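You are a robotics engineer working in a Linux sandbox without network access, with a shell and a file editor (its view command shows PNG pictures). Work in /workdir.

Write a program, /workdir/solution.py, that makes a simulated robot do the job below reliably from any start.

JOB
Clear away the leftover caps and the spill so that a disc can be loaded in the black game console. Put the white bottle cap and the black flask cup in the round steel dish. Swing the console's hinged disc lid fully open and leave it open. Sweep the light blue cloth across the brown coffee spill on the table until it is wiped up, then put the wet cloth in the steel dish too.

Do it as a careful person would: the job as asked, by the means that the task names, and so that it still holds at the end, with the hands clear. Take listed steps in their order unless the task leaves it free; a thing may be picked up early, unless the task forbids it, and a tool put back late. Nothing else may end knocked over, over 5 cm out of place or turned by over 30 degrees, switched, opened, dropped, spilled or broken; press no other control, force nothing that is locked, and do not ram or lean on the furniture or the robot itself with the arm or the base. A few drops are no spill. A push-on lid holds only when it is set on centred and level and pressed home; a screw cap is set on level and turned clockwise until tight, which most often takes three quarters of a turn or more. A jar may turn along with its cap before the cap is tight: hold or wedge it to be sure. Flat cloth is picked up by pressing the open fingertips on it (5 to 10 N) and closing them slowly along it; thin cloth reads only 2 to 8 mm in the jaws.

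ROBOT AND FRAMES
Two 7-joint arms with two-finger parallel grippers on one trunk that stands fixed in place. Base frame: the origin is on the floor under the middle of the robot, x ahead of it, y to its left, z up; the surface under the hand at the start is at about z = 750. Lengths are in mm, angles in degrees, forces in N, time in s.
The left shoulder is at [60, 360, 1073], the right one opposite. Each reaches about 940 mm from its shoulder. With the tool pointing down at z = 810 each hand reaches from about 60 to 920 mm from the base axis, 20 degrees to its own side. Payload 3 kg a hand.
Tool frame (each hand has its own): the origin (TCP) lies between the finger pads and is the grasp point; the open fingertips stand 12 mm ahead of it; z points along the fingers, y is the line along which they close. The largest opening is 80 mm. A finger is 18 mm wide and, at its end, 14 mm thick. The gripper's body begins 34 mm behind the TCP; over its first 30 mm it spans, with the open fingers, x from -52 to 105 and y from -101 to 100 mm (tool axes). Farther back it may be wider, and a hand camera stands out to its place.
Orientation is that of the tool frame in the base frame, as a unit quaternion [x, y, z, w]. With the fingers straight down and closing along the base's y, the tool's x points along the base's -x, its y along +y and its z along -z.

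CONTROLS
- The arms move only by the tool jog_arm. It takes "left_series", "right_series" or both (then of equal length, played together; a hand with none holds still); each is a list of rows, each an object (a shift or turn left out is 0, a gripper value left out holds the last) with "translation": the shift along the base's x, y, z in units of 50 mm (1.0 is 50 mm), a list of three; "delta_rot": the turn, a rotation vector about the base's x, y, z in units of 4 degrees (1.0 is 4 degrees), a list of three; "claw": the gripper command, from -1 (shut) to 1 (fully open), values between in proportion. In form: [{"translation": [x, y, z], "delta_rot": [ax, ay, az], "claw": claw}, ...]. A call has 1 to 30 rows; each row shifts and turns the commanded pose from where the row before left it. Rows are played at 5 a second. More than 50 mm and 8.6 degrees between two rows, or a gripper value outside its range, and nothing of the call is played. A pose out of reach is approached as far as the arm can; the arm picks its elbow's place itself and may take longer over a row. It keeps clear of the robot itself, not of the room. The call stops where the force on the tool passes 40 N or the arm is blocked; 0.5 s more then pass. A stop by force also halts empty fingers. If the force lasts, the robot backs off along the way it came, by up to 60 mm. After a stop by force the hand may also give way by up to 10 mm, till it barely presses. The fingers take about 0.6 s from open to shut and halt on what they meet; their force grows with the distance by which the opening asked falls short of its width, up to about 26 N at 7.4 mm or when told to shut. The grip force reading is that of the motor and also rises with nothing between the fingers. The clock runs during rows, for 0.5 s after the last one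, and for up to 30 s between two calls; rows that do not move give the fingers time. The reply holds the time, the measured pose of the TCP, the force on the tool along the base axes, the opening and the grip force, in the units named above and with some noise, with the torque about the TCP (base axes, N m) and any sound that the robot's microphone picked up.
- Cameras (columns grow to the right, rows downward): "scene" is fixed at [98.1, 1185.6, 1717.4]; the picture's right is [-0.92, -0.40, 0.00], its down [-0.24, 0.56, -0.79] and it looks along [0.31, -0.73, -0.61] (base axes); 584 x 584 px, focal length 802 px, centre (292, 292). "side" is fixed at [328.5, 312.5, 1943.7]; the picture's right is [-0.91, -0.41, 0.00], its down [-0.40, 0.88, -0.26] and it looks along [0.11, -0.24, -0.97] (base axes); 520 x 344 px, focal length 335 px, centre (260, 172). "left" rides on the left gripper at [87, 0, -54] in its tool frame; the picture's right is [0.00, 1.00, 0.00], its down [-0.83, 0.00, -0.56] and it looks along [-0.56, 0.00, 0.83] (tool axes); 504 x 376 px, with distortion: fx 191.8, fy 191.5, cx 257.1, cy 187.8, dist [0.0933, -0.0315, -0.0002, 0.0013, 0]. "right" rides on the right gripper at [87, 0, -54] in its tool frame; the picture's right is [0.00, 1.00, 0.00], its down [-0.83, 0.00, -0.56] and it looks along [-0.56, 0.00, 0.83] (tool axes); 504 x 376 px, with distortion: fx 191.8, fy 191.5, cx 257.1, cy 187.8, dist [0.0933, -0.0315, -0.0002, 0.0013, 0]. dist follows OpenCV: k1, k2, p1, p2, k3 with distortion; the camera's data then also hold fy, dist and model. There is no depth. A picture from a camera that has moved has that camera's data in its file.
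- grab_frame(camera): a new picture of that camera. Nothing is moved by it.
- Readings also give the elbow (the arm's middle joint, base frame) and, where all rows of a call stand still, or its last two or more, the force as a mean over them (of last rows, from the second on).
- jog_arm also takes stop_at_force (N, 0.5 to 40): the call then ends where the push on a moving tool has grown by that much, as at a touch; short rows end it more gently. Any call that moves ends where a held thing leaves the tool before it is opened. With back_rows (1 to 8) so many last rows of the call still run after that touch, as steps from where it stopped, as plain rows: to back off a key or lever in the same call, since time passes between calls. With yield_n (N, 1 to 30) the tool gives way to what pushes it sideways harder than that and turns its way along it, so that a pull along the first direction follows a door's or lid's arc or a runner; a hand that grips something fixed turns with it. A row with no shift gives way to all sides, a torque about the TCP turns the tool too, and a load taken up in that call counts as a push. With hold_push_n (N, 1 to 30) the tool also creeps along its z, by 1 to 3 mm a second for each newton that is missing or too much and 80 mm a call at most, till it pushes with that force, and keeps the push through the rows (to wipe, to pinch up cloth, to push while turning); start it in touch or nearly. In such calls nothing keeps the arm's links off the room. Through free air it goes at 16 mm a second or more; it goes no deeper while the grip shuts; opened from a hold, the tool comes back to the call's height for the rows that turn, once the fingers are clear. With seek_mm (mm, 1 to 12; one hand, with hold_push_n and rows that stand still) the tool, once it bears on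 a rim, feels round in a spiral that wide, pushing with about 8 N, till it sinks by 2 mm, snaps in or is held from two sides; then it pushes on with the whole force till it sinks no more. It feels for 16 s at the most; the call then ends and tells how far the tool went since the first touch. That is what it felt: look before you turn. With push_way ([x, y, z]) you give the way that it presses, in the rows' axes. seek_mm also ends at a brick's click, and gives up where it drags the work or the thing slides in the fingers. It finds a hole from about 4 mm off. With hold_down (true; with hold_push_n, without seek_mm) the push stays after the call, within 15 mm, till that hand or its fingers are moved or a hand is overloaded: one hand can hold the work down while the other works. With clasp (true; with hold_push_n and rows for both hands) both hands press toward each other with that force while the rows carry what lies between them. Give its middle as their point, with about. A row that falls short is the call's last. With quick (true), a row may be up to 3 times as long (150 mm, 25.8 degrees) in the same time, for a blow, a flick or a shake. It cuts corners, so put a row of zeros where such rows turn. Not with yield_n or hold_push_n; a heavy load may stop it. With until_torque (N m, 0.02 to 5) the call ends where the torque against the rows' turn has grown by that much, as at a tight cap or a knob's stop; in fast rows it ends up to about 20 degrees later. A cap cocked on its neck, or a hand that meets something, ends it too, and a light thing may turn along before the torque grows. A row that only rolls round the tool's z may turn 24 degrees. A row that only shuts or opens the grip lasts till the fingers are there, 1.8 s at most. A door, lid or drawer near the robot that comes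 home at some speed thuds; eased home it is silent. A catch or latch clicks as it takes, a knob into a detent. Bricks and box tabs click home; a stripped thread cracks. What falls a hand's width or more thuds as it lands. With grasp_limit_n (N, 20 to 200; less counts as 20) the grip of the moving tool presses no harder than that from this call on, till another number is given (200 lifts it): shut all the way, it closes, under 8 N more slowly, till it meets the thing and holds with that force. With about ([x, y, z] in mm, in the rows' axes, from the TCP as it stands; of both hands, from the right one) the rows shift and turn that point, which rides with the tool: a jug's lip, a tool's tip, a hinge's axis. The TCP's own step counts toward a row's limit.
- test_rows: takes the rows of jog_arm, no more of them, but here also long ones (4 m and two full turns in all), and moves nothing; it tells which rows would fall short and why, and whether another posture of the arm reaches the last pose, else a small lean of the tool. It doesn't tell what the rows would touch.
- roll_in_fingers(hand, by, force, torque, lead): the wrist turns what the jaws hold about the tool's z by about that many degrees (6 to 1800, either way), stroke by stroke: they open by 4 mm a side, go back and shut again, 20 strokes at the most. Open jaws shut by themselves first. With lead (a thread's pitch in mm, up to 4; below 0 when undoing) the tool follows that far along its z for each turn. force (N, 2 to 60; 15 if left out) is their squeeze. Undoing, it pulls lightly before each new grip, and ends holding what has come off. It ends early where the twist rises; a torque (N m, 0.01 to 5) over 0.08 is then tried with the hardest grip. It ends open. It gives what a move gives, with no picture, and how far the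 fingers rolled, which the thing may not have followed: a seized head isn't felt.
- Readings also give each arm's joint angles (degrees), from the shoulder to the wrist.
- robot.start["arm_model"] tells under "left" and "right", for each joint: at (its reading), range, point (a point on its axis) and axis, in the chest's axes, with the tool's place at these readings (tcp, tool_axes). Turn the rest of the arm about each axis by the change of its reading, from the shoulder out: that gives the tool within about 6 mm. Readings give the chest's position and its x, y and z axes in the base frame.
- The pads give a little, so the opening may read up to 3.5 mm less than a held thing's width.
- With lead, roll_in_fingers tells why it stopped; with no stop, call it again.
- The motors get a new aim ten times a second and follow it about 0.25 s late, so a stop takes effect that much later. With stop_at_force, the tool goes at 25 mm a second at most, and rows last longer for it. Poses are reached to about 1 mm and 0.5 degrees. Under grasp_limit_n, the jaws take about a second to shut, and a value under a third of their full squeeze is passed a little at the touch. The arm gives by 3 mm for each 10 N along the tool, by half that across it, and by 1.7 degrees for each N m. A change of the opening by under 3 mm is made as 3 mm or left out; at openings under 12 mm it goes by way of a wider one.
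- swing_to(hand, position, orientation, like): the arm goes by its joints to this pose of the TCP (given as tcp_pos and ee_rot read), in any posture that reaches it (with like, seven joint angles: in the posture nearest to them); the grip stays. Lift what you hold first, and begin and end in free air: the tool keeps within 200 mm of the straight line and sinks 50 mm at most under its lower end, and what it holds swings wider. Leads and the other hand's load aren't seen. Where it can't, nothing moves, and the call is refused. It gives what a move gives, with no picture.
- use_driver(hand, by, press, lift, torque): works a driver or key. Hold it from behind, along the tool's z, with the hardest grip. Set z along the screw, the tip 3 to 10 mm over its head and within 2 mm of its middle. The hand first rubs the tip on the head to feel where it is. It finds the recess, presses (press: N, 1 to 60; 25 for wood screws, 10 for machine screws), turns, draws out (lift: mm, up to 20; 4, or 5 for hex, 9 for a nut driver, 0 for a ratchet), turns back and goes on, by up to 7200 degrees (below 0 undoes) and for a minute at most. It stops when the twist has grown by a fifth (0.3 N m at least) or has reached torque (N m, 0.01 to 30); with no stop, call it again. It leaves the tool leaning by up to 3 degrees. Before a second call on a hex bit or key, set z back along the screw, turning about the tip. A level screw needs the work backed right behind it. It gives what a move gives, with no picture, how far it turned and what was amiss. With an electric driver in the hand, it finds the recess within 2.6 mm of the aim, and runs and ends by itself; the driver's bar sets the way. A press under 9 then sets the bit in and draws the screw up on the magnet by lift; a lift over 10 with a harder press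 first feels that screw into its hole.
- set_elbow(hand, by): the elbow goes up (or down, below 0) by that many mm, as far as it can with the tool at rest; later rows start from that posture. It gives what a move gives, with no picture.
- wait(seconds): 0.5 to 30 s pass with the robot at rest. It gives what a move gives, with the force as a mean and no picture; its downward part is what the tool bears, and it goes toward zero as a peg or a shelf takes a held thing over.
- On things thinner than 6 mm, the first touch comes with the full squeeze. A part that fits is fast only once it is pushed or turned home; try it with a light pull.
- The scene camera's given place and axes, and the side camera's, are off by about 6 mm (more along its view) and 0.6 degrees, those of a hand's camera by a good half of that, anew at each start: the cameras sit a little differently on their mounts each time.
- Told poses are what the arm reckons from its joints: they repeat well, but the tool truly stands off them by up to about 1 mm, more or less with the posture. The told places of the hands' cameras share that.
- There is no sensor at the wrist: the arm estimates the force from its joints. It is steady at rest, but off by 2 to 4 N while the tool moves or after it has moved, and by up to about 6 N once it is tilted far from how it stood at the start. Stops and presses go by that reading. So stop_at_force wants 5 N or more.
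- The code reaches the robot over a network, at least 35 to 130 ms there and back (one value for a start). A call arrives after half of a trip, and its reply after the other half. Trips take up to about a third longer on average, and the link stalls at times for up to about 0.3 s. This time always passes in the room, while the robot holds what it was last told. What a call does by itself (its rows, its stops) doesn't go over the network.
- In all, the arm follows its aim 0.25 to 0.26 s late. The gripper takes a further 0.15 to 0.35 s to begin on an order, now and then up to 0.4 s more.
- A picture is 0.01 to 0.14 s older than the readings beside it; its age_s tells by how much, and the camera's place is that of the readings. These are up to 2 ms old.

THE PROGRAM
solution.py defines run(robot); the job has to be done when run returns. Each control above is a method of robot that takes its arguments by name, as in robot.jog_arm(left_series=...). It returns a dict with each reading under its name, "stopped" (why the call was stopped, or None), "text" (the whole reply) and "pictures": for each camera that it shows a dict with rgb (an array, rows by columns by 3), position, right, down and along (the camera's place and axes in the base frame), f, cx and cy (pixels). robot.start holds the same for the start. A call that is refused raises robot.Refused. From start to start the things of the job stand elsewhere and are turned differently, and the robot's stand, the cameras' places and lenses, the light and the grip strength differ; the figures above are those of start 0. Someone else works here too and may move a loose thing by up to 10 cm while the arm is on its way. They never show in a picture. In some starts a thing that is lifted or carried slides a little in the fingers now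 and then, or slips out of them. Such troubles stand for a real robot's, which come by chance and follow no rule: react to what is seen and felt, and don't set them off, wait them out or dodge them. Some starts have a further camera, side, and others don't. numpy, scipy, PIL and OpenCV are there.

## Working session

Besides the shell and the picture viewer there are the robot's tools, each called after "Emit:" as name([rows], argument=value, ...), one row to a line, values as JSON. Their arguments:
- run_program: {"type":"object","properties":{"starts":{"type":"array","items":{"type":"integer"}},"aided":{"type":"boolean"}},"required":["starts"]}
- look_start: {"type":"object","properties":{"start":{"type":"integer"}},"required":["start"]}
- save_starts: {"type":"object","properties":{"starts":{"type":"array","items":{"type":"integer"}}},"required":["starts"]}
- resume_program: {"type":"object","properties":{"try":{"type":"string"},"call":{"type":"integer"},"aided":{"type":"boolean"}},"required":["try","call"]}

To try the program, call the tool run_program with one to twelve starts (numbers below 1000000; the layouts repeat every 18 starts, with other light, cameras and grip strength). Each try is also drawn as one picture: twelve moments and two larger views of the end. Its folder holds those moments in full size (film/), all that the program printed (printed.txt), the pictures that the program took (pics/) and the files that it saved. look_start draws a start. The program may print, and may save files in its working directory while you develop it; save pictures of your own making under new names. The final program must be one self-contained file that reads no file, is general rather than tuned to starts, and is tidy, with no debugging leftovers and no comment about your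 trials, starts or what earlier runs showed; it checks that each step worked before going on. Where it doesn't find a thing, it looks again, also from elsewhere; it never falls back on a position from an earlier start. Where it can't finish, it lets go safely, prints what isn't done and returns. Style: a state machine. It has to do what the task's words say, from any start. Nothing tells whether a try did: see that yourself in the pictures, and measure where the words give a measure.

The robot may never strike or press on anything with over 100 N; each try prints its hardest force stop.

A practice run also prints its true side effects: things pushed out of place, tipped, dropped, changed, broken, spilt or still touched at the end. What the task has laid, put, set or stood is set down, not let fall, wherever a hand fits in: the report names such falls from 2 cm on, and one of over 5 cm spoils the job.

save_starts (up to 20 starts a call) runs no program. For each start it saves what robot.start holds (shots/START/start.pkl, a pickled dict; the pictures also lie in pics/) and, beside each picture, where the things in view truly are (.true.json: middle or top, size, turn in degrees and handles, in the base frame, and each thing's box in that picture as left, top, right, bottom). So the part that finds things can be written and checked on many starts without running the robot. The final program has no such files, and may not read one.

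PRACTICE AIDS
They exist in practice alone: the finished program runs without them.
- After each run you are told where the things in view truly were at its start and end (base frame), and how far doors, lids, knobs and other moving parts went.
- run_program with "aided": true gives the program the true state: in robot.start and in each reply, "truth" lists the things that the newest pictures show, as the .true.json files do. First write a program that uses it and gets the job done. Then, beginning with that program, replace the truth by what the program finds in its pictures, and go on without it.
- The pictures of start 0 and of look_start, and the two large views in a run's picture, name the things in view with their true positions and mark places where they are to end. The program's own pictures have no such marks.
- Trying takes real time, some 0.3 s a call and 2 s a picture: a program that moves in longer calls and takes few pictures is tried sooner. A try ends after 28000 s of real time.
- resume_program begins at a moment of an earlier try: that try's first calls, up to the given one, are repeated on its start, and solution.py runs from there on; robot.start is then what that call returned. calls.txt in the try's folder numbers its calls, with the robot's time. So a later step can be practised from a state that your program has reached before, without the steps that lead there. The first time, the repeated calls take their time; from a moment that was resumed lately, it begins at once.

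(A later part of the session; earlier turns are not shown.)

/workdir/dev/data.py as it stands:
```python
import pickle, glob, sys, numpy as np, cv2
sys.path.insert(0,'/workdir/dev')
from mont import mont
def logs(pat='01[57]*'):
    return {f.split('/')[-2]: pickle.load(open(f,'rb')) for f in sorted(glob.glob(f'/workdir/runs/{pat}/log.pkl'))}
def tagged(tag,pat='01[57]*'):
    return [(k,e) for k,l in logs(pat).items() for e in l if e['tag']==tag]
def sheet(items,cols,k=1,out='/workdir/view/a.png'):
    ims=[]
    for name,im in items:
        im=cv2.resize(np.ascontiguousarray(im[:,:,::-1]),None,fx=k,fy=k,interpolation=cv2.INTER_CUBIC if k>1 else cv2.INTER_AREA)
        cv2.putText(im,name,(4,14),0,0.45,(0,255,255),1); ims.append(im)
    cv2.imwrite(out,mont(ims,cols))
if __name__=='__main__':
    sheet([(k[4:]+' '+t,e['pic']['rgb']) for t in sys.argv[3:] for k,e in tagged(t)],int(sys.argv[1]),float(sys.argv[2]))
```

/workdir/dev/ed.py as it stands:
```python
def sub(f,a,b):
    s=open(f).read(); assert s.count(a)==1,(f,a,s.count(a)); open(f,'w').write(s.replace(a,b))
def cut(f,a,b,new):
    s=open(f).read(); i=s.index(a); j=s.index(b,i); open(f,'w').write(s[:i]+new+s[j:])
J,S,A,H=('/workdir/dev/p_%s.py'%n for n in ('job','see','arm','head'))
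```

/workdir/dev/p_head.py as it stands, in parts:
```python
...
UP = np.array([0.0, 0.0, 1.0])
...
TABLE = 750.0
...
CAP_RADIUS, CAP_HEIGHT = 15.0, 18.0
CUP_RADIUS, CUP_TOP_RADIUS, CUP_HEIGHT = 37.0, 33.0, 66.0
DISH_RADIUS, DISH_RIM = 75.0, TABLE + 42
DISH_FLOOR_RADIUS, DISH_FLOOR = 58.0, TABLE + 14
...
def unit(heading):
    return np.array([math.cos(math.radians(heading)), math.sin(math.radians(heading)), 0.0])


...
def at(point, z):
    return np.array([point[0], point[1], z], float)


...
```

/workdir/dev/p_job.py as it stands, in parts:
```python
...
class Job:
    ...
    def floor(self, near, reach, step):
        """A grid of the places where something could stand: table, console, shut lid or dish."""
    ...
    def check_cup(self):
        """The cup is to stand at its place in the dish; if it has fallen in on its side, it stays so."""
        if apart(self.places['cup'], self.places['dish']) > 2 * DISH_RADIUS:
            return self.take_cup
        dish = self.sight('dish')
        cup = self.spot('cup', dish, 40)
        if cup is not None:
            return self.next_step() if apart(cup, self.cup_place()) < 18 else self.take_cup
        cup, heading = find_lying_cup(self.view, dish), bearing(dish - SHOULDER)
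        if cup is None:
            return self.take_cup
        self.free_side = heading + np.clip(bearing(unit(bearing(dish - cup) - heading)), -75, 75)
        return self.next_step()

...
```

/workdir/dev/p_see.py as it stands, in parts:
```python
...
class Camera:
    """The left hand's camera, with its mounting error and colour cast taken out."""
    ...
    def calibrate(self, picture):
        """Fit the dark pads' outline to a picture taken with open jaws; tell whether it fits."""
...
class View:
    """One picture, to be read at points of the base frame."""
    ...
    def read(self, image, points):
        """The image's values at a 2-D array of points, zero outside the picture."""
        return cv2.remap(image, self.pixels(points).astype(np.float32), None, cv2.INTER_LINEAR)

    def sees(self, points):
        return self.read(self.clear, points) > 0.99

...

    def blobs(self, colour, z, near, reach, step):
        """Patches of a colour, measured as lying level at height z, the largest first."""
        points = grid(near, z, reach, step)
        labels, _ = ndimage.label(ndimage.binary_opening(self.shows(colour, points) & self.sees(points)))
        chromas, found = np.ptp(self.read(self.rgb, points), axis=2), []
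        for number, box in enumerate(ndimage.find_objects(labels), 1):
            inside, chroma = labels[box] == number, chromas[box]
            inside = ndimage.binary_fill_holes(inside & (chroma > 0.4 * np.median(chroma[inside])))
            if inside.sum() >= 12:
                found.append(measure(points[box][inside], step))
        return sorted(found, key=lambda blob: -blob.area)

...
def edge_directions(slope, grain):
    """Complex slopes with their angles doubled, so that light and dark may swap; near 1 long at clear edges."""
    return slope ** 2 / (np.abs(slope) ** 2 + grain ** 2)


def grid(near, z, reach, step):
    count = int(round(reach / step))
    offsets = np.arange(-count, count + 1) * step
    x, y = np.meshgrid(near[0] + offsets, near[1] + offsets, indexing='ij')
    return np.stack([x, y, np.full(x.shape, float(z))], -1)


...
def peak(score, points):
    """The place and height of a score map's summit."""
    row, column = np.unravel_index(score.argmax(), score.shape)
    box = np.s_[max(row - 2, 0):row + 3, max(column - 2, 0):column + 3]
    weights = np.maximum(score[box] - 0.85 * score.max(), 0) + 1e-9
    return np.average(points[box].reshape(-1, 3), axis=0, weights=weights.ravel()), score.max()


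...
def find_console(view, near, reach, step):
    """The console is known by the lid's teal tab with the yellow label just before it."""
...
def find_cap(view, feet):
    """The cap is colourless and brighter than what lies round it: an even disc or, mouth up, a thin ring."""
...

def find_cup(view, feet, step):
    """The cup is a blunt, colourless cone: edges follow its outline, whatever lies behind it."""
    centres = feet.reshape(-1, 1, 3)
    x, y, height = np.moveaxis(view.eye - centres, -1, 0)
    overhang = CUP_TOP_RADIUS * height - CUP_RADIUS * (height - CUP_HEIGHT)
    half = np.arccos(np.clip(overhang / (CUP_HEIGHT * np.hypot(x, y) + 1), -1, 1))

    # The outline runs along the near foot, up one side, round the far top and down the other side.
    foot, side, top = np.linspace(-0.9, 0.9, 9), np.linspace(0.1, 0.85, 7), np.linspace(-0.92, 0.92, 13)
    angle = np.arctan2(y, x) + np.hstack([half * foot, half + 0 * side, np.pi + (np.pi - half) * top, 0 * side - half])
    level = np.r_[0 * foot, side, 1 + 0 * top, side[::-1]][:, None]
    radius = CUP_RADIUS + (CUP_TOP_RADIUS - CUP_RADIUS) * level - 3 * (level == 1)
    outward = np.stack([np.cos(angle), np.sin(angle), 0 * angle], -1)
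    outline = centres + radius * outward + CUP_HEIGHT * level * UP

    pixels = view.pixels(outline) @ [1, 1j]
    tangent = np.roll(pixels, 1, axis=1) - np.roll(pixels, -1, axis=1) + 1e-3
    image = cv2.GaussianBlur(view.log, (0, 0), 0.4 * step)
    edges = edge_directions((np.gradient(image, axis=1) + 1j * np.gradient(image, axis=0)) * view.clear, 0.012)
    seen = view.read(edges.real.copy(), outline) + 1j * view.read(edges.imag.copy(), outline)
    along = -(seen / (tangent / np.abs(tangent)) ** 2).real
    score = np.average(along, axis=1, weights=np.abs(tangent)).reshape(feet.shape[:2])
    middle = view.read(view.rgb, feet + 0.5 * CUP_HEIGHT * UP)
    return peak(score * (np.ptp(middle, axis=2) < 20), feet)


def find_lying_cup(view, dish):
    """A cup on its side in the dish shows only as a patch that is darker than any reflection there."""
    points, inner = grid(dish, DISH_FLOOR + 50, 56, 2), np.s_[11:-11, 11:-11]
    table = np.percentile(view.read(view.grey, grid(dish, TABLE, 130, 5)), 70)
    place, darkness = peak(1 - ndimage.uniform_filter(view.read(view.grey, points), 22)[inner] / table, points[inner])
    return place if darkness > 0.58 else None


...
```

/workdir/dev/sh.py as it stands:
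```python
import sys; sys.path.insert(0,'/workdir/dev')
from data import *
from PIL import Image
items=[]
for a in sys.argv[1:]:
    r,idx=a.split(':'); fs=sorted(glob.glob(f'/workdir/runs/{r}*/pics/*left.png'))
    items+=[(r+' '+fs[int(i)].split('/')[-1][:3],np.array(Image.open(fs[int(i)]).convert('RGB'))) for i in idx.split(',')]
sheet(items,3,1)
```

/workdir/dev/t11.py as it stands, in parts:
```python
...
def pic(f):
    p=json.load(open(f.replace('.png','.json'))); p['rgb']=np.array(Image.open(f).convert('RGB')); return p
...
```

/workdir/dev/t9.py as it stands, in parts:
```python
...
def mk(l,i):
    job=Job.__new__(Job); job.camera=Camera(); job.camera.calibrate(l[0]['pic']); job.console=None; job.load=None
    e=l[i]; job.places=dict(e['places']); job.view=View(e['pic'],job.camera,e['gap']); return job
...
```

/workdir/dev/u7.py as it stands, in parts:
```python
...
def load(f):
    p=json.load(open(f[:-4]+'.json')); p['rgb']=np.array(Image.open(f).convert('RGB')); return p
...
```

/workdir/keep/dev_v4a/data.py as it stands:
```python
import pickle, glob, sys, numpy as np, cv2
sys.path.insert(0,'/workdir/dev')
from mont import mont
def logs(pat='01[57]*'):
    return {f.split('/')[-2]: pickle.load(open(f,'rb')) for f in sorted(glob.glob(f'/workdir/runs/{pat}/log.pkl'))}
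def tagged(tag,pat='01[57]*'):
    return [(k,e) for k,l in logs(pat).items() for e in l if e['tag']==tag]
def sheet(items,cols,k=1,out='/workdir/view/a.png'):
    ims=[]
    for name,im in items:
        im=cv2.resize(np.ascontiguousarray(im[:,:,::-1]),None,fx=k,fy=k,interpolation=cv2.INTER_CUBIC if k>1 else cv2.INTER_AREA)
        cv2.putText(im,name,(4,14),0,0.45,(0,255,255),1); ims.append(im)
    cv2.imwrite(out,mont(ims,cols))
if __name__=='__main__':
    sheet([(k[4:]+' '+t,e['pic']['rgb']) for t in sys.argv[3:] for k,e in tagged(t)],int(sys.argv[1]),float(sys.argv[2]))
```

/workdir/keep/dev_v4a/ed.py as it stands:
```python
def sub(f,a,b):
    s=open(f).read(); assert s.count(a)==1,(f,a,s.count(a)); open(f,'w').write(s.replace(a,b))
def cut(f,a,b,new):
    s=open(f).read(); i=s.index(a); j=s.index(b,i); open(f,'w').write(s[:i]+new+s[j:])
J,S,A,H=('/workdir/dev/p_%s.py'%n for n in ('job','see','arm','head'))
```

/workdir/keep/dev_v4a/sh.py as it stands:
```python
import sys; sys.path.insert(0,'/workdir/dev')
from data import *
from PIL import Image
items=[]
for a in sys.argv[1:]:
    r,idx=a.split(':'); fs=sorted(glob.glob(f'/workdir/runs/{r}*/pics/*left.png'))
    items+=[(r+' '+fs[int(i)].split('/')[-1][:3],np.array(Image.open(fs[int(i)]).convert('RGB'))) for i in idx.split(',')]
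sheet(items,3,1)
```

Emit:
resume_program(try="064_start116", call=23)

```text
start 116: the program crashed; ended at 65 s after 20 calls; force stops 0; side effects: bottle cap was let fall 4 cm into its place; picture: runs/065_start116/film.png
truly, at the start (base frame, mm): bottle cap middle [750.0, 170.0, 819.0], turned -90.0 degrees; steel parts dish middle [357.0, -162.0, 771.0], turned -171.0 degrees; flask cup middle [820.0, 220.0, 844.0], turned -90.0 degrees; disc lid middle [796.0, 203.0, 809.0], turned to -0.0 degrees (shut 0.0, open 100.0); microfibre cloth middle [350.0, 428.0, 753.0], its own corners [[254.0, 511.0, 754.0], [266.0, 333.0, 753.0], [445.0, 345.0, 755.0], [434.0, 524.0, 753.0]], 100% lying open; alcohol bottle middle [527.0, -238.0, 846.0], turned -38.0 degrees; hook pick middle [545.0, -55.0, 758.0], turned 1.0 degrees; wooden toothpick middle [515.0, -102.0, 751.0], turned 13.0 degrees; cotton bud middle [520.0, -8.0, 752.0], turned 17.0 degrees; small glass dish middle [575.0, -145.0, 767.0], turned -90.0 degrees; torch button middle [495.0, 120.0, 770.0], slid to -0.0 (shut 0.0, open 2.0); pocket torch middle [495.0, 135.0, 760.0], turned -90.0 degrees; monitor screen middle [890.0, 570.0, 988.0], turned to -0.0 degrees (shut -3.0, open 12.0); video lead middle [662.0, 402.0, 754.0]; right thumb stick middle [557.0, 641.0, 791.0], turned to 0.0 degrees (shut 0.0, open 20.0); right stick dome middle [557.0, 641.0, 778.0], turned to -0.0 degrees (shut 0.0, open 20.0)
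truly, at the end (base frame, mm): bottle cap middle [653.0, 195.0, 765.0], turned -173.0 degrees; steel parts dish middle [357.0, -162.0, 771.0], turned -171.0 degrees; flask cup middle [408.0, 106.0, 787.0], turned -128.0 degrees; disc lid middle [796.0, 203.0, 809.0], turned to -0.0 degrees (shut 0.0, open 100.0); microfibre cloth middle [350.0, 428.0, 753.0], its own corners [[254.0, 511.0, 754.0], [266.0, 333.0, 753.0], [445.0, 345.0, 755.0], [434.0, 524.0, 753.0]], 100% lying open; console power button middle [722.0, 66.0, 807.0], slid to -0.0 (shut 0.0, open 2.0); game console middle [780.0, 150.0, 778.0], turned -90.0 degrees; console power plug middle [657.0, 52.0, 779.0], turned -90.0 degrees; console power cord middle [692.0, -4.0, 763.0]; power strip switch middle [772.0, -75.0, 783.0], turned to 12.0 degrees (shut -12.0, open 12.0); console mains plug middle [825.0, -68.0, 785.0], turned -90.0 degrees; console video plug middle [565.0, 247.0, 755.0], turned -140.0 degrees; torch button middle [495.0, 120.0, 770.0], slid to -0.0 (shut 0.0, open 2.0); pocket torch middle [495.0, 135.0, 760.0], turned -90.0 degrees; monitor power cord middle [969.0, 215.0, 758.0]; monitor mains plug middle [925.0, -68.0, 785.0], turned -90.0 degrees
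truly, parts that move: disc lid turns from 0 (shut) to 100 (open) degrees: -0 at the start, -0 to -0 on the way, -0 at the end; torch button slides from 0 (shut) to 2 (open) mm: -0 at the start, -0 to -0 on the way, -0 at the end; monitor screen turns from -3 (shut) to 12 (open) degrees: -0 at the start, -0 to -0 on the way, -0 at the end; right thumb stick turns from 0 (shut) to 20 (open) degrees: 0 at the start, 0 to 0 on the way, 0 at the end; right stick dome turns from 0 (shut) to 20 (open) degrees: -0 at the start, -0 to -0 on the way, -0 at the end; console power button slides from 0 (shut) to 2 (open) mm: -0 at the start, -0 to -0 on the way, -0 at the end; power strip switch turns from -12 (shut) to 12 (open) degrees: 12 at the start, 12 to 12 on the way, 12 at the end; monitor power button slides from 0 (shut) to 2 (open) mm: -0 at the start, -0 to -0 on the way, -0 at the end
cup z 802.3
Traceback (most recent call last):
  File "solution.py", line 1065, in run
    pos, rot = job.station(name); arm.travel(pos + d, rot)
                                  ~~~~~~~~~~^^^^^^^^^^^^^^
  File "solution.py", line 394, in travel
    self.follow(path + [(at(pos, height), rot), (pos, rot)], opening=None if self.holding else opening)
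    ~~~~~~~~~~~^^^^^^^^^^^^^^^^^^^^^^^^^^^^^^^^^^^^^^^^^^^^^^^^^^^^^^^^^^^^^^^^^^^^^^^^^^^^^^^^^^^^^^^^
  File "solution.py", line 379, in follow
    raise Trouble(f'the {self.side} hand did not get to {np.round(path[-1][0]).tolist()}')
<run_path>.Trouble: the left hand did not get to [746.0, 123.0, 955.0]
```

Emit:
resume_program(try="040_start118", call=9)

```text
start 118: the program ran to its end; ended at 78 s after 44 calls; force stops 0; side effects: none; picture: runs/066_start118/film.png
truly, at the start (base frame, mm): bottle cap middle [800.0, 120.0, 819.0], turned -90.0 degrees; steel parts dish middle [390.0, -88.0, 771.0], turned 173.0 degrees; flask cup middle [870.0, 170.0, 844.0], turned -90.0 degrees; disc lid middle [846.0, 153.0, 809.0], turned to -0.0 degrees (shut 0.0, open 100.0); microfibre cloth middle [400.0, 378.0, 753.0], its own corners [[304.0, 461.0, 754.0], [316.0, 283.0, 753.0], [495.0, 295.0, 755.0], [484.0, 474.0, 753.0]], 100% lying open; right thumb stick middle [607.0, 591.0, 791.0], turned to 0.0 degrees (shut 0.0, open 20.0); right stick dome middle [607.0, 591.0, 778.0], turned to -0.0 degrees (shut 0.0, open 20.0); number four button middle [582.0, 606.0, 779.0], slid to -0.0 (shut 0.0, open 2.0); number three button middle [582.0, 625.0, 779.0], slid to -0.0 (shut 0.0, open 2.0); video lead middle [712.0, 351.0, 754.0]; hook pick middle [595.0, -105.0, 758.0], turned 1.0 degrees; link button middle [606.0, 635.0, 779.0], slid to -0.0 (shut 0.0, open 2.0); small usb plug middle [676.0, 548.0, 754.0], turned 175.0 degrees; number two button middle [582.0, 644.0, 779.0], slid to -0.0 (shut 0.0, open 2.0); wooden toothpick middle [565.0, -152.0, 751.0], turned 13.0 degrees; cotton bud middle [570.0, -58.0, 752.0], turned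 17.0 degrees
truly, at the end (base frame, mm): bottle cap middle [466.0, 242.0, 759.0], turned -99.0 degrees; steel parts dish middle [390.0, -88.0, 771.0], turned 173.0 degrees; flask cup middle [438.0, 76.0, 787.0], turned -144.0 degrees; disc lid middle [846.0, 153.0, 809.0], turned to -0.0 degrees (shut 0.0, open 100.0); microfibre cloth middle [400.0, 378.0, 753.0], its own corners [[304.0, 461.0, 754.0], [316.0, 283.0, 753.0], [495.0, 295.0, 755.0], [484.0, 474.0, 753.0]], 100% lying open; console video plug middle [615.0, 197.0, 755.0], turned -140.0 degrees; torch button middle [545.0, 70.0, 770.0], slid to -0.0 (shut 0.0, open 2.0); pocket torch middle [545.0, 85.0, 760.0], turned -90.0 degrees; console power button middle [772.0, 16.0, 807.0], slid to -0.0 (shut 0.0, open 2.0); video lead middle [712.0, 351.0, 754.0]; console power plug middle [707.0, 2.0, 779.0], turned -90.0 degrees; game console middle [830.0, 100.0, 778.0], turned -90.0 degrees; flowered mug middle [609.0, -670.0, 802.0], turned -132.0 degrees; cotton bud middle [570.0, -58.0, 752.0], turned 17.0 degrees; console power cord middle [742.0, -54.0, 763.0]; hook pick middle [595.0, -105.0, 758.0], turned 1.0 degrees
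truly, parts that move: disc lid turns from 0 (shut) to 100 (open) degrees: -0 at the start, -0 to -0 on the way, -0 at the end; right thumb stick turns from 0 (shut) to 20 (open) degrees: 0 at the start, 0 to 0 on the way, 0 at the end; right stick dome turns from 0 (shut) to 20 (open) degrees: -0 at the start, -0 to -0 on the way, -0 at the end; number four button slides from 0 (shut) to 2 (open) mm: -0 at the start, -0 to -0 on the way, -0 at the end; number three button slides from 0 (shut) to 2 (open) mm: -0 at the start, -0 to -0 on the way, -0 at the end; link button slides from 0 (shut) to 2 (open) mm: -0 at the start, -0 to -0 on the way, -0 at the end; number two button slides from 0 (shut) to 2 (open) mm: -0 at the start, -0 to -0 on the way, -0 at the end; number one button slides from 0 (shut) to 2 (open) mm: -0 at the start, -0 to -0 on the way, -0 at the end
cap z 775.6
cup z 804.0
```

```bash
cd /workdir; ls runs/065_start116/pics/ runs/066_start118/pics | tr '\n' ' '; cat dev/t11.py | head -12; python3 dev/sh.py 065:-1 066:-7,-5,-4,-3 049:13
```

```text
runs/065_start116/pics/: 036_left.json 036_left.png 039_left.json 039_left.png 055_left.json 055_left.png  runs/066_start118/pics: 012_left.json 012_left.png 014_left.json 014_left.png 017_left.json 017_left.png 034_left.json 034_left.png 037_left.json 037_left.png 053_left.json 053_left.png 055_left.json 055_left.png 057_left.json 057_left.png 059_left.json 059_left.png 062_left.json 062_left.png 064_left.json 064_left.png 066_left.json 066_left.png exec(open('/workdir/dev/t9.py').read().split("if __name__")[0])
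import json; from PIL import Image
def pic(f):
    p=json.load(open(f.replace('.png','.json'))); p['rgb']=np.array(Image.open(f).convert('RGB')); return p
l=logs('040_start118')['040_start118']; job=mk(l,2); job.console=find_console(job.view,job.places['console'],140,.6)
if __name__=='__main__':
  for n in (93,95,98,100,103,105,109):
    v=View(pic(f'runs/043_start118/pics/{n:03d}_left.png'),job.camera,80); T=np.array([668,76,750.])
    f,s=find_cup(v,job.floor(T,7,.7),2); r,s0=find_cup(v,job.floor(T,140,4),4)
    g,s2=peak(v.ring(T,TABLE+66,12,1.5,31),grid(T,0,12,1.5))
    print(n,(v.eye-T).round(),'fine',(f-T)[:2],round(s,2),'rough',(r-T),round(s0,2),'ring',(g-T)[:2],round(s2,2))
```

View /workdir/view/a.png

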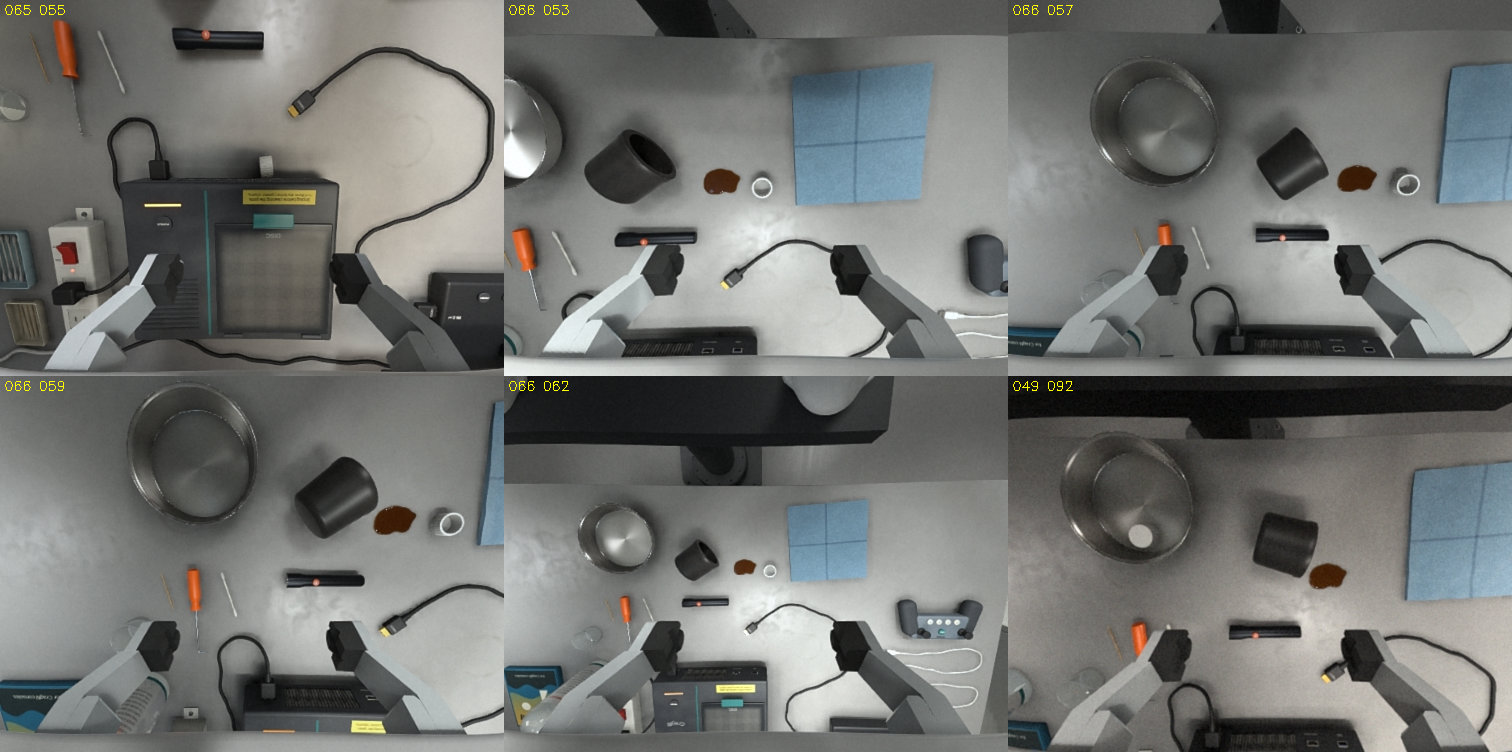

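```bash
cd /workdir; cat > /tmp/ed4.py <<'EOF'
exec(open('/workdir/dev/ed.py').read())
cut(S, "def find_cup(view, feet, step):", "def find_lying_cup", '''def fit_cone(view, bases, turn, shape, blur):
    """For each place of a blunt cone's base, how well edges follow its outline, whatever lies behind it (to 1)."""
    base_radius, top_radius, length = shape
    centres = bases.reshape(-1, 1, 3)
    x, y, height = np.moveaxis((view.eye - centres) @ turn, -1, 0)
    overhang = top_radius * height - base_radius * (height - length)
    half = np.arccos(np.clip(overhang / (length * np.hypot(x, y) + 1), -1, 1))

    def end(parts, faces_away):
        return np.where(faces_away, half * parts, np.pi - (np.pi - half) * parts)

    # The outline runs round the base, up one side, round the top and down the other side.
    base, side, top = np.linspace(-0.9, 0.9, 9), np.linspace(0.1, 0.85, 7), np.linspace(0.92, -0.92, 13)
    angle = np.arctan2(y, x) + np.hstack([end(base, height > 0), 0 * side + half,
                                          end(top, height < length), 0 * side - half])
    level = np.r_[0 * base, side, 1 + 0 * top, side[::-1]]
    radius = base_radius + (top_radius - base_radius) * (level + 0.75 * (level == 1))
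    outline = centres + np.stack([radius * np.cos(angle), radius * np.sin(angle), length * level + 0 * angle], -1) @ turn.T

    pixels = view.pixels(outline) @ [1, 1j]
    tangent = np.roll(pixels, 1, axis=1) - np.roll(pixels, -1, axis=1) + 1e-3
    image = cv2.GaussianBlur(view.log, (0, 0), blur)
    edges = edge_directions((np.gradient(image, axis=1) + 1j * np.gradient(image, axis=0)) * view.clear, 0.012)
    seen = view.read(edges.real.copy(), outline) + 1j * view.read(edges.imag.copy(), outline)
    along = -(seen / (tangent / np.abs(tangent)) ** 2).real
    return np.average(along, axis=1, weights=np.abs(tangent)).reshape(bases.shape[:-1])


def find_cup(view, feet, step):
    """The standing cup is known by its outline and its lack of colour."""
    middle = view.read(view.rgb, feet + 0.5 * CUP_HEIGHT * UP)
    return peak(fit_cone(view, feet, np.eye(3), CUP, 0.4 * step) * (np.ptp(middle, axis=2) < 20), feet)


''')
sub(H, "DISH_RADIUS, DISH_RIM =", "CAP, CUP = (CAP_RADIUS, CAP_RADIUS, CAP_HEIGHT), (CUP_RADIUS, CUP_TOP_RADIUS, CUP_HEIGHT)\nDISH_RADIUS, DISH_RIM =")
EOF
python3 /tmp/ed4.py; cat > dev/t21.py <<'EOF'
exec(open('/workdir/dev/t11.py').read().split("l=logs(")[0])
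def lying(view,feet,shape,blur,headings):
    best=(None,-1,0)
    for h in headings:
        turn=Rotation.from_euler('yz',[90,h],degrees=True).as_matrix()
        s=fit_cone(view,feet+shape[0]*UP-shape[2]/2*unit(h),turn,shape,blur)
        p,sc=peak(s,feet)
        if sc>best[1]: best=(p,sc,h)
    return best
def job_of(s):
    l=logs('040_start'+s)['040_start'+s]; job=mk(l,2); job.console=find_console(job.view,job.places['console'],140,.6); return job
CASES=[('116','065_start116',[55],{'cap':(653,195)}),('118','066_start118',[53,57,59,62,64,66],{'cup':(438,76)}),('120','049_start120',None,{'cup':(355,159)})]
if __name__=='__main__':
  for s,run,ns,things in CASES:
    job=job_of(s)
    fs=[f'runs/{run}/pics/{n:03d}_left.png' for n in ns] if ns else sorted(glob.glob(f'runs/{run}/pics/*left.png'))[12:17]
    for f in fs:
        v=View(pic(f),job.camera,80)
        for name,T in things.items():
            T=at(T,750); sh=CAP if name=='cap' else CUP; st=2.5 if name=='cap' else 4; t0=time.time()
            p,sc,h=lying(v,job.floor(T+[21,13,0],140,st),sh,0.4*st if name=='cup' else 0.6,range(0,180,15))
            p2,sc2,h2=lying(v,job.floor(p,5,1),sh,0.7,[h+d+e for d in range(-12,13,4) for e in (0,180)])
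            up=find_cup(v,job.floor(T,12,1),2) if name=='cup' else find_cap(v,job.floor(T,12,1))
            print(f[5:8],f[-12:-9],name,(v.eye-T).round(),(p-T)[:2],'%.2f'%sc,h,'fine',(p2-T)[:2],'%.2f'%sc2,h2,'upright %.2f'%up[1],'%.1fs'%(time.time()-t0))
EOF
python3 dev/t21.py
```

```text
Traceback (most recent call last):
  File "/workdir/dev/t21.py", line 20, in <module>
    T=at(T,750); sh=CAP if name=='cap' else CUP; st=2.5 if name=='cap' else 4; t0=time.time()
                                                                                  ^^^^
NameError: name 'time' is not defined. Did you forget to import 'time'?
```

```bash
cd /workdir; head -12 dev/t9.py; sed -i '1a import time' dev/t21.py; python3 dev/t21.py
```

```text
import sys,types; sys.path.insert(0,'/workdir/dev')
from data import *
exec(''.join(open(f'/workdir/dev/p_{n}.py').read() for n in ('head','see','arm','job')))
np.set_printoptions(precision=1,suppress=True,linewidth=200)
def mk(l,i):
    job=Job.__new__(Job); job.camera=Camera(); job.camera.calibrate(l[0]['pic']); job.console=None; job.load=None
    e=l[i]; job.places=dict(e['places']); job.view=View(e['pic'],job.camera,e['gap']); return job
if __name__=='__main__':
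  for k,l in {**logs('01[89]*'),**logs('039*'),**logs('040*')}.items():
    if not l or l[0]['tag']!='prepare': continue
    for i,e in enumerate(l):
        if e['tag'] in('put_cap/sight','put_cup/sight') and e['gap']>75 or (k[:3]=='040' and k[-3:] in('117','119') and i in(5,7) ):
065 055 cap [-16. -10. 293.] [0.9 0.6] 0.73 90 fine [0.8 1.3] 0.80 274 upright 0.32 1.8s
066 053 cup [-21. 163. 293.] [-2.5  4. ] 0.83 135 fine [ 0.5 -0.3] 0.96 307 upright 0.67 0.6s
066 057 cup [-18. -31. 292.] [-0.2  1.4] 0.78 120 fine [0.9 0.3] 0.95 308 upright 0.45 0.6s
066 059 cup [ 33. -92. 292.] [-1.8  4.8] 0.84 120 fine [0.3 1.2] 0.95 308 upright 0.66 0.6s
066 062 cup [-63. 147. 468.] [-1.3  4.2] 0.90 120 fine [-0.3  0.2] 0.95 308 upright 0.70 0.6s
066 064 cup [-62. -76. 408.] [0.5 2.2] 0.82 120 fine [1.4 1.2] 0.94 308 upright 0.63 0.6s
066 066 cup [106. 126. 391.] [23.5 10.8] 0.56 105 fine [23.7 11.5] 0.63 113 upright 0.57 0.6s
049 089 cup [ -54. -150.  291.] [3.1 8. ] 0.80 75 fine [1.9 3.8] 0.89 251 upright 0.62 0.6s
049 092 cup [-18. -21. 290.] [1.  5.1] 0.83 165 fine [1.4 7.7] 0.81 165 upright 0.61 0.6s
049 094 cup [ 18.  60. 466.] [0.5 2.4] 0.89 75 fine [-0.4  0.5] 0.93 255 upright 0.61 0.6s
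049 096 cup [-23. -30. 291.] [2.1 2.5] 0.81 75 fine [1.9 0.7] 0.94 255 upright 0.56 0.6s
049 099 cup [ 18.  61. 466.] [0.3 2.3] 0.89 75 fine [ 0.4 -0.4] 0.94 255 upright 0.59 0.6s
```

```bash
cd /workdir; cat > dev/t22.py <<'EOF'
exec(open('/workdir/dev/t21.py').read().split("if __name__")[0])
from multiprocessing import Pool
def tone(view,feet,r):
    rgb=np.mean([view.read(view.rgb,feet+2*r*UP*0.95+0.3*r*unit(a)) for a in (0,90,180,270)],0)
    return rgb
def lying2(view,feet,shape,blur,headings,ok):
    best=(None,-1,0)
    for h in headings:
        turn=Rotation.from_euler('yz',[90,h],degrees=True).as_matrix()
        s=fit_cone(view,feet+shape[0]*UP-shape[2]/2*unit(h),turn,shape,blur)*ok
        p,sc=peak(s,feet)
        if sc>best[1]: best=(p,sc,h)
    return best
def work(a):
    k,i=a; l=logs(k)[k]; job=mk(l,i); e=l[i]; v=job.view
    c=[x for x in l if x['found'].get('console') is not None][1]; job.console=find_console(View(c['pic'],job.camera,c['gap']),c['found']['console'],140,.6)
    if 'dish' not in job.places: job.places['dish']=l[1]['found']['dish']
    out=[]; near=v.eye+[20,0,0]
    table=np.percentile(v.grey,70)
    for name,sh,st in (('cap',CAP,2.5),('cup',CUP,4)):
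        feet=job.floor(near,200,st); rgb=tone(v,feet,sh[0]); ok=(rgb.min(2)>0.78*rgb.max(2))*(rgb.mean(2)>0.6*table) if name=='cap' else (np.ptp(rgb,axis=2)<20)*(rgb.mean(2)<0.7*table)
        ok=ok*v.sees(feet+sh[0]*UP)
        p,sc,h=lying2(v,feet,sh,0.4*st if name=='cup' else .6,range(0,180,15),ok)
        p2,sc2,h2=lying(v,job.floor(p,5,1),sh,0.7,[h+d+q for d in range(-12,13,4) for q in (0,90,180,270)])
        up=find_cup(v,job.floor(p2,25,1),2)[1] if name=='cup' else find_cap(v,job.floor(p2,12,1))[1]
        uv=v.pixels(p2+sh[0]*UP).astype(int); im=cv2.getRectSubPix(e['pic']['rgb'],(100,100),tuple(map(float,uv)))
        out.append((name,sc2,up,k[-3:],i,e['tag'][:9],p2.round(),im))
    return out
if __name__=='__main__':
    jobs=[(k,i) for k,l in {**logs('058*'),**logs('062*')}.items() for i,e in enumerate(l) if e['tag'] in('prepare','take_cap/sight','take_cup/sight','check_cup/sight','put_cap/sight') or 'search' in e['tag'] and e['gap']>78]
    print(len(jobs)); res=sum(Pool(8).map(work,jobs),[]); pickle.dump(res,open('/tmp/res22.pkl','wb')); items=[]
    for name in('cap','cup'):
        r=sorted([x for x in res if x[0]==name and x[1]>x[2]-0.05],key=lambda x:-x[1])[:14]
        items+=[('%s %d %.2f/%.2f'%(x[3],x[4],x[1],x[2]),x[7]) for x in r]
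        print(name,[('%.2f'%x[1],x[6][:2].tolist()) for x in r[:10]])
    sheet(items,7,2)
EOF
nproc; time python3 dev/t22.py
```

```text
2
89
cap [('0.91', [749.0, 221.0]), ('0.91', [802.0, 220.0]), ('0.91', [750.0, 217.0]), ('0.90', [751.0, 220.0]), ('0.90', [750.0, 167.0]), ('0.90', [749.0, 172.0]), ('0.90', [752.0, 169.0]), ('0.90', [802.0, 219.0]), ('0.90', [749.0, 121.0]), ('0.89', [747.0, 169.0])]
cup [('0.79', [815.0, 266.0]), ('0.78', [746.0, 129.0]), ('0.77', [866.0, 269.0]), ('0.76', [749.0, 129.0]), ('0.70', [245.0, 190.0]), ('0.70', [623.0, 16.0]), ('0.69', [743.0, 126.0]), ('0.67', [243.0, 190.0]), ('0.65', [347.0, 54.0]), ('0.63', [364.0, 69.0])]
real	4m53.618s
user	8m9.664s
sys	1m25.543s
```

View /workdir/view/a.png

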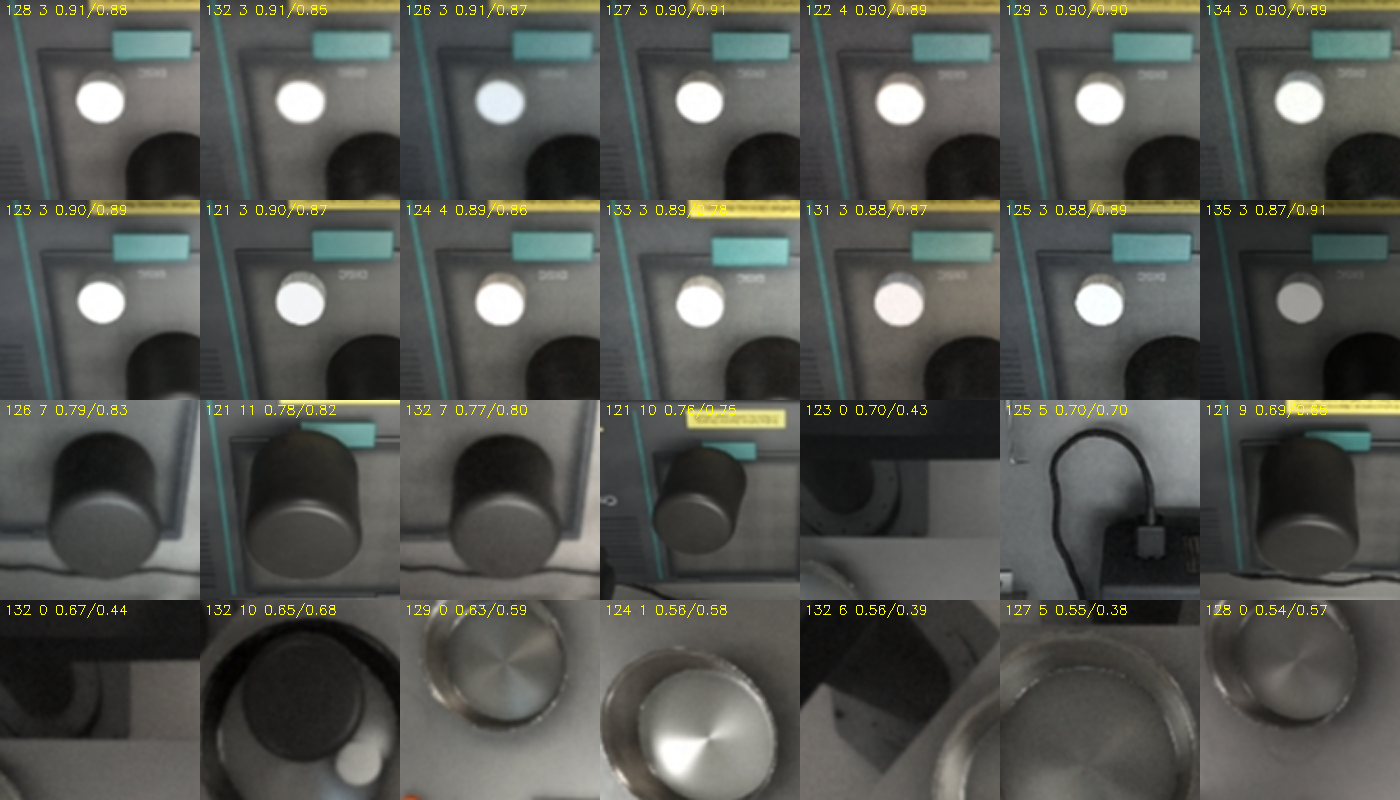

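```bash
cd /workdir; cat > dev/t23.py <<'EOF'
exec(open('/workdir/dev/t21.py').read().split("if __name__")[0])
res=pickle.load(open('/tmp/res22.pkl','rb'))
r=sorted([x for x in res if x[0]=='cap' and x[2]<0.55],key=lambda x:-x[1])[:14]
sheet([('%s %d %.2f/%.2f'%(x[3],x[4],x[1],x[2]),x[7]) for x in r],7,2); print(len(r),[x[6][:2].tolist() for x in r])
ts=[]
for k,l in {**logs('058*'),**logs('062*'),**logs('040*')}.items():
    cam=Camera(); cam.calibrate(l[0]['pic'])
    for i,e in enumerate(l):
        p=e['found'].get('cup')
        if p is None: continue
        v=View(e['pic'],cam,e['gap']); m=v.read(v.rgb,(p+33*UP)[None,None])[0,0].mean()
        ts.append((round(float(m/np.percentile(v.grey,70)),2),round(float(m/np.percentile(v.grey,85)),2),k[-3:],i,e['tag'][:9]))
print(len(ts),sorted(ts)[-8:]); print(sorted(ts,key=lambda t:t[1])[-4:])
l=logs('058_start125')['058_start125']; job=mk(l,5); v=job.view
p,s=find_cup(v,grid([623,16],750,25,1),2); m=v.read(v.rgb,(p+33*UP)[None,None])[0,0].mean(); print(p,s,m/np.percentile(v.grey,70),m/np.percentile(v.grey,85))
EOF
python3 dev/t23.py
```

```text
14 [[402.0, -37.0], [341.0, 44.0], [562.0, 196.0], [404.0, 65.0], [564.0, 199.0], [319.0, -188.0], [559.0, 290.0], [211.0, 116.0], [558.0, 244.0], [560.0, 248.0], [564.0, 243.0], [561.0, 241.0], [559.0, 245.0], [565.0, 247.0]]
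86 [(0.93, 0.64, '135', 3, 'take_cap/'), (0.93, 0.68, '119', 3, 'take_cap/'), (0.94, 0.67, '129', 3, 'take_cap/'), (0.94, 0.71, '121', 7, 'take_cup/'), (0.98, 0.67, '128', 7, 'take_cup/'), (1.0, 0.71, '117', 3, 'take_cap/'), (1.07, 0.77, '125', 3, 'take_cap/'), (1.12, 0.83, '130', 4, 'take_cap/')]
[(0.94, 0.71, '121', 7, 'take_cup/'), (1.0, 0.71, '117', 3, 'take_cap/'), (1.07, 0.77, '125', 3, 'take_cap/'), (1.12, 0.83, '130', 4, 'take_cap/')]
[621.4  16.1 750. ] 0.7107862633121943 0.85206985 0.72624695
```

View /workdir/view/a.png

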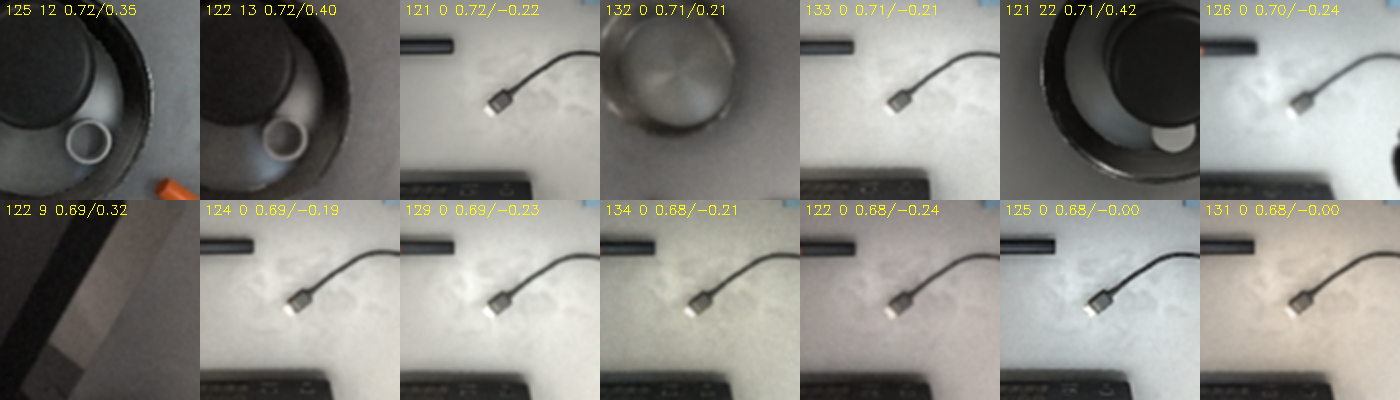

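```bash
cd /workdir; cat > /tmp/ed5.py <<'EOF'
exec(open('/workdir/dev/ed.py').read())
cut(S, "def find_cup(view, feet, step):", "def find_lying_cup", '''def find_cup(view, feet, step):
    """The standing cup is known by its outline; on the table it is also darker than what lies round it."""
    tone = view.tone(feet + 0.5 * CUP_HEIGHT * UP, CUP_RADIUS)
    likely = np.where(feet[..., 2] > TABLE, np.isfinite(tone), tone < 0.75)
    return peak(fit_cone(view, feet, np.eye(3), CUP, 0.4 * step) * likely, feet)


def find_lying(view, feet, shape, tones):
    """A cap or cup on its side, of a tone within these bounds: its place, its score and its axis's heading."""
    radius, _, length = shape

    def best(feet, headings, blur):
        tone = view.tone(feet + 1.5 * radius * UP, radius)
        likely = (tones[0] < tone) & (tone < tones[1])
        feet = feet[likely][np.argsort(-abs(tone[likely] - 1))[:3000]]
        if not len(feet):
            return None, 0.0, 0.0
        turns = Rotation.from_euler('yz', [(90, heading) for heading in headings], degrees=True).as_matrix()
        fits = np.array([fit_cone(view, feet + radius * UP - length / 2 * t[:, 2], t, shape, blur) for t in turns])
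        turn, foot = np.unravel_index(fits.argmax(), fits.shape)
        return feet[foot], fits.max(), headings[turn]

    rough, score, heading = best(feet, range(0, 180, 15), radius / 25)
    if score < 0.5:
        return rough, score, heading
    return best(grid(rough, rough[2], 6, 1), [heading + a + b for a in range(0, 360, 90) for b in range(-12, 13, 4)], 0.7)


''')
sub(S, "def find_lying_cup", "def find_cup_in_dish")
sub(S, '''    def blobs(self''', '''    def tone(self, middles, radius):
        """How bright a colourless thing of this radius is, compared with what lies round it; else nan."""
        spokes = [radius * unit(angle) for angle in range(0, 360, 45)]
        inside = np.mean([self.read(self.rgb, middles + 0.3 * spoke) for spoke in spokes], axis=0)
        around = np.median([self.read(self.grey, middles + 1.7 * spoke) for spoke in spokes], axis=0)
        colourless = np.ptp(inside, axis=2) < np.maximum(20, 0.22 * inside.max(2))
        return np.where(colourless & (inside.min(2) > 0), inside.mean(2) / (around + 1), np.nan)

    def blobs(self''')
sub(J, "find_lying_cup(", "find_cup_in_dish(")
EOF
python3 /tmp/ed5.py; cat > dev/t24.py <<'EOF'
exec(open('/workdir/dev/t21.py').read().split("if __name__")[0])
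for s,run,ns,things in CASES:
    job=job_of(s)
    fs=[f'runs/{run}/pics/{n:03d}_left.png' for n in ns] if ns else sorted(glob.glob(f'runs/{run}/pics/*left.png'))[12:17]
    for f in fs:
        v=View(pic(f),job.camera,80)
        for name,T in things.items():
            T=at(T,750); sh=CAP if name=='cap' else CUP; st=3 if name=='cap' else 4; t0=time.time()
            p,sc,h=find_lying(v,job.floor(T+[21,13,0],360,st),sh,(0.95,99) if name=='cap' else (0,0.75))
            print(f[5:8],f[-12:-9],name,None if p is None else (p-T)[:2],'%.2f'%sc,h,'tone %.2f'%v.tone((T+1.5*sh[0]*UP)[None,None],sh[0])[0,0],'%.1fs'%(time.time()-t0))
ts=[];cl=[]
for k,l in {**logs('058*'),**logs('062*'),**logs('040*')}.items():
    job=mk(l,3); c=[x for x in l if x['found'].get('console') is not None][1]; job.console=find_console(View(c['pic'],job.camera,c['gap']),c['found']['console'],140,.6)
    for i,e in enumerate(l):
        p=e['found'].get('cup'); v=View(e['pic'],job.camera,e['gap'])
        if p is not None:
            t=v.tone((p+33*UP)[None,None],37)[0,0]
            if p[2]==750 or not np.isfinite(t): ts.append((round(float(t),2),k[-3:],i))
        if e['tag'].startswith('take_cup/ready'):
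            q=e['places']['cup']; st=find_cup(v,job.floor(q,12,1),2)[1]; ly=find_lying(v,job.floor(q,20,2.5),CUP,(0,.75))[1]; cl.append((round(float(ly),2),round(float(st),2),k[-3:],i))
print(ts); print(sorted(cl)[-6:])
l=logs('058_start125')['058_start125']; job=mk(l,5); v=job.view; print('loop',v.tone(np.array([[[621.4,16.1,783]]]),37))
EOF
python3 dev/t24.py
```

```text
065 055 cap [1. 1.] 0.79 274 tone 2.21 0.5s
066 053 cup [ 1. -1.] 0.96 307 tone 0.42 0.4s
066 057 cup [1. 0.] 0.95 308 tone 0.45 0.4s
066 059 cup [0. 1.] 0.95 308 tone 0.46 0.4s
066 062 cup [-1. -1.] 0.95 308 tone 0.38 0.4s
066 064 cup [2. 1.] 0.95 308 tone 0.49 0.5s
066 066 cup [24. 11.] 0.63 113 tone 0.30 0.3s
049 089 cup [2. 4.] 0.89 251 tone 0.50 0.3s
049 092 cup [2. 1.] 0.94 255 tone 0.39 0.4s
049 094 cup [0. 0.] 0.93 255 tone 0.31 0.4s
049 096 cup [2. 1.] 0.94 255 tone 0.41 0.4s
049 099 cup [0. 0.] 0.94 255 tone 0.31 0.4s
[(0.34, '128', 10), (0.17, '128', 14)]
[(0.63, 0.93, '122', 11), (0.63, 0.94, '123', 8), (0.66, 0.91, '134', 8), (0.67, 0.93, '125', 10), (0.69, 0.9, '131', 8), (0.69, 0.93, '133', 8)]
loop [[0.9]]
```

```bash
cd /workdir; cat > dev/t25.py <<'EOF'
exec(open('/workdir/dev/t21.py').read().split("if __name__")[0])
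res=[]
for k,l in {**logs('058*'),**logs('062*'),**logs('040*'),**logs('03[0-9]*')}.items():
    if not l or l[0]['tag']!='prepare' or len(l)<5: continue
    job=mk(l,3); c=[x for x in l if x['found'].get('console') is not None][1]; job.console=find_console(View(c['pic'],job.camera,c['gap']),c['found']['console'],140,.6)
    for i,e in enumerate(l):
        if not(i==0 or 'search' in e['tag'] or e['tag'] in('take_cup/sight','take_cloth/sight')) or e['gap']<78: continue
        v=View(e['pic'],job.camera,e['gap']); far='search' in e['tag'] or i==0
        feet=job.floor(e['pos']+[70,0,0],360 if far else 160,3)
        caps=[x['found'].get('cap') for x in l]; 
        for cpos in [x for x in caps if x is not None]:
            feet[np.linalg.norm((feet-cpos)[...,:2],axis=2)<30]=[5000,0,750]
        p,sc,h=find_lying(v,feet,CAP,(0.95,99))
        if p is not None: res.append((float(sc),k[-3:],i,p.round().tolist(),float(v.tone((p+22*UP)[None,None],15)[0,0]),cv2.getRectSubPix(e['pic']['rgb'],(100,100),tuple(map(float,v.pixels(p+15*UP))))))
res.sort(key=lambda r:-r[0]); print(len(res))
for r in res[:14]: print('%.2f'%r[0],r[1:4],'%.2f'%r[4])
sheet([('%s %d %.2f'%(r[1],r[2],r[0]),r[5]) for r in res[:14]],7,2)
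EOF
python3 dev/t25.py
```

```text
118
0.77 ('118', 0, [399.0, -103.0, 764.0]) 1.62
0.75 ('125', 0, [381.0, -88.0, 764.0]) 1.64
0.74 ('117', 0, [214.0, 167.0, 750.0]) 1.33
0.74 ('116', 0, [212.0, 179.0, 750.0]) 1.28
0.73 ('124', 0, [206.0, 167.0, 750.0]) 1.35
0.73 ('119', 0, [210.0, 176.0, 750.0]) 1.28
0.72 ('133', 0, [212.0, 173.0, 750.0]) 1.38
0.72 ('135', 0, [212.0, 176.0, 750.0]) 1.29
0.72 ('110', 0, [212.0, 170.0, 750.0]) 1.43
0.72 ('113', 0, [210.0, 168.0, 750.0]) 1.30
0.71 ('127', 0, [214.0, 178.0, 750.0]) 1.34
0.71 ('134', 0, [213.0, 175.0, 750.0]) 1.28
0.71 ('115', 0, [208.0, 170.0, 750.0]) 1.37
0.71 ('122', 0, [211.0, 175.0, 750.0]) 1.33
```

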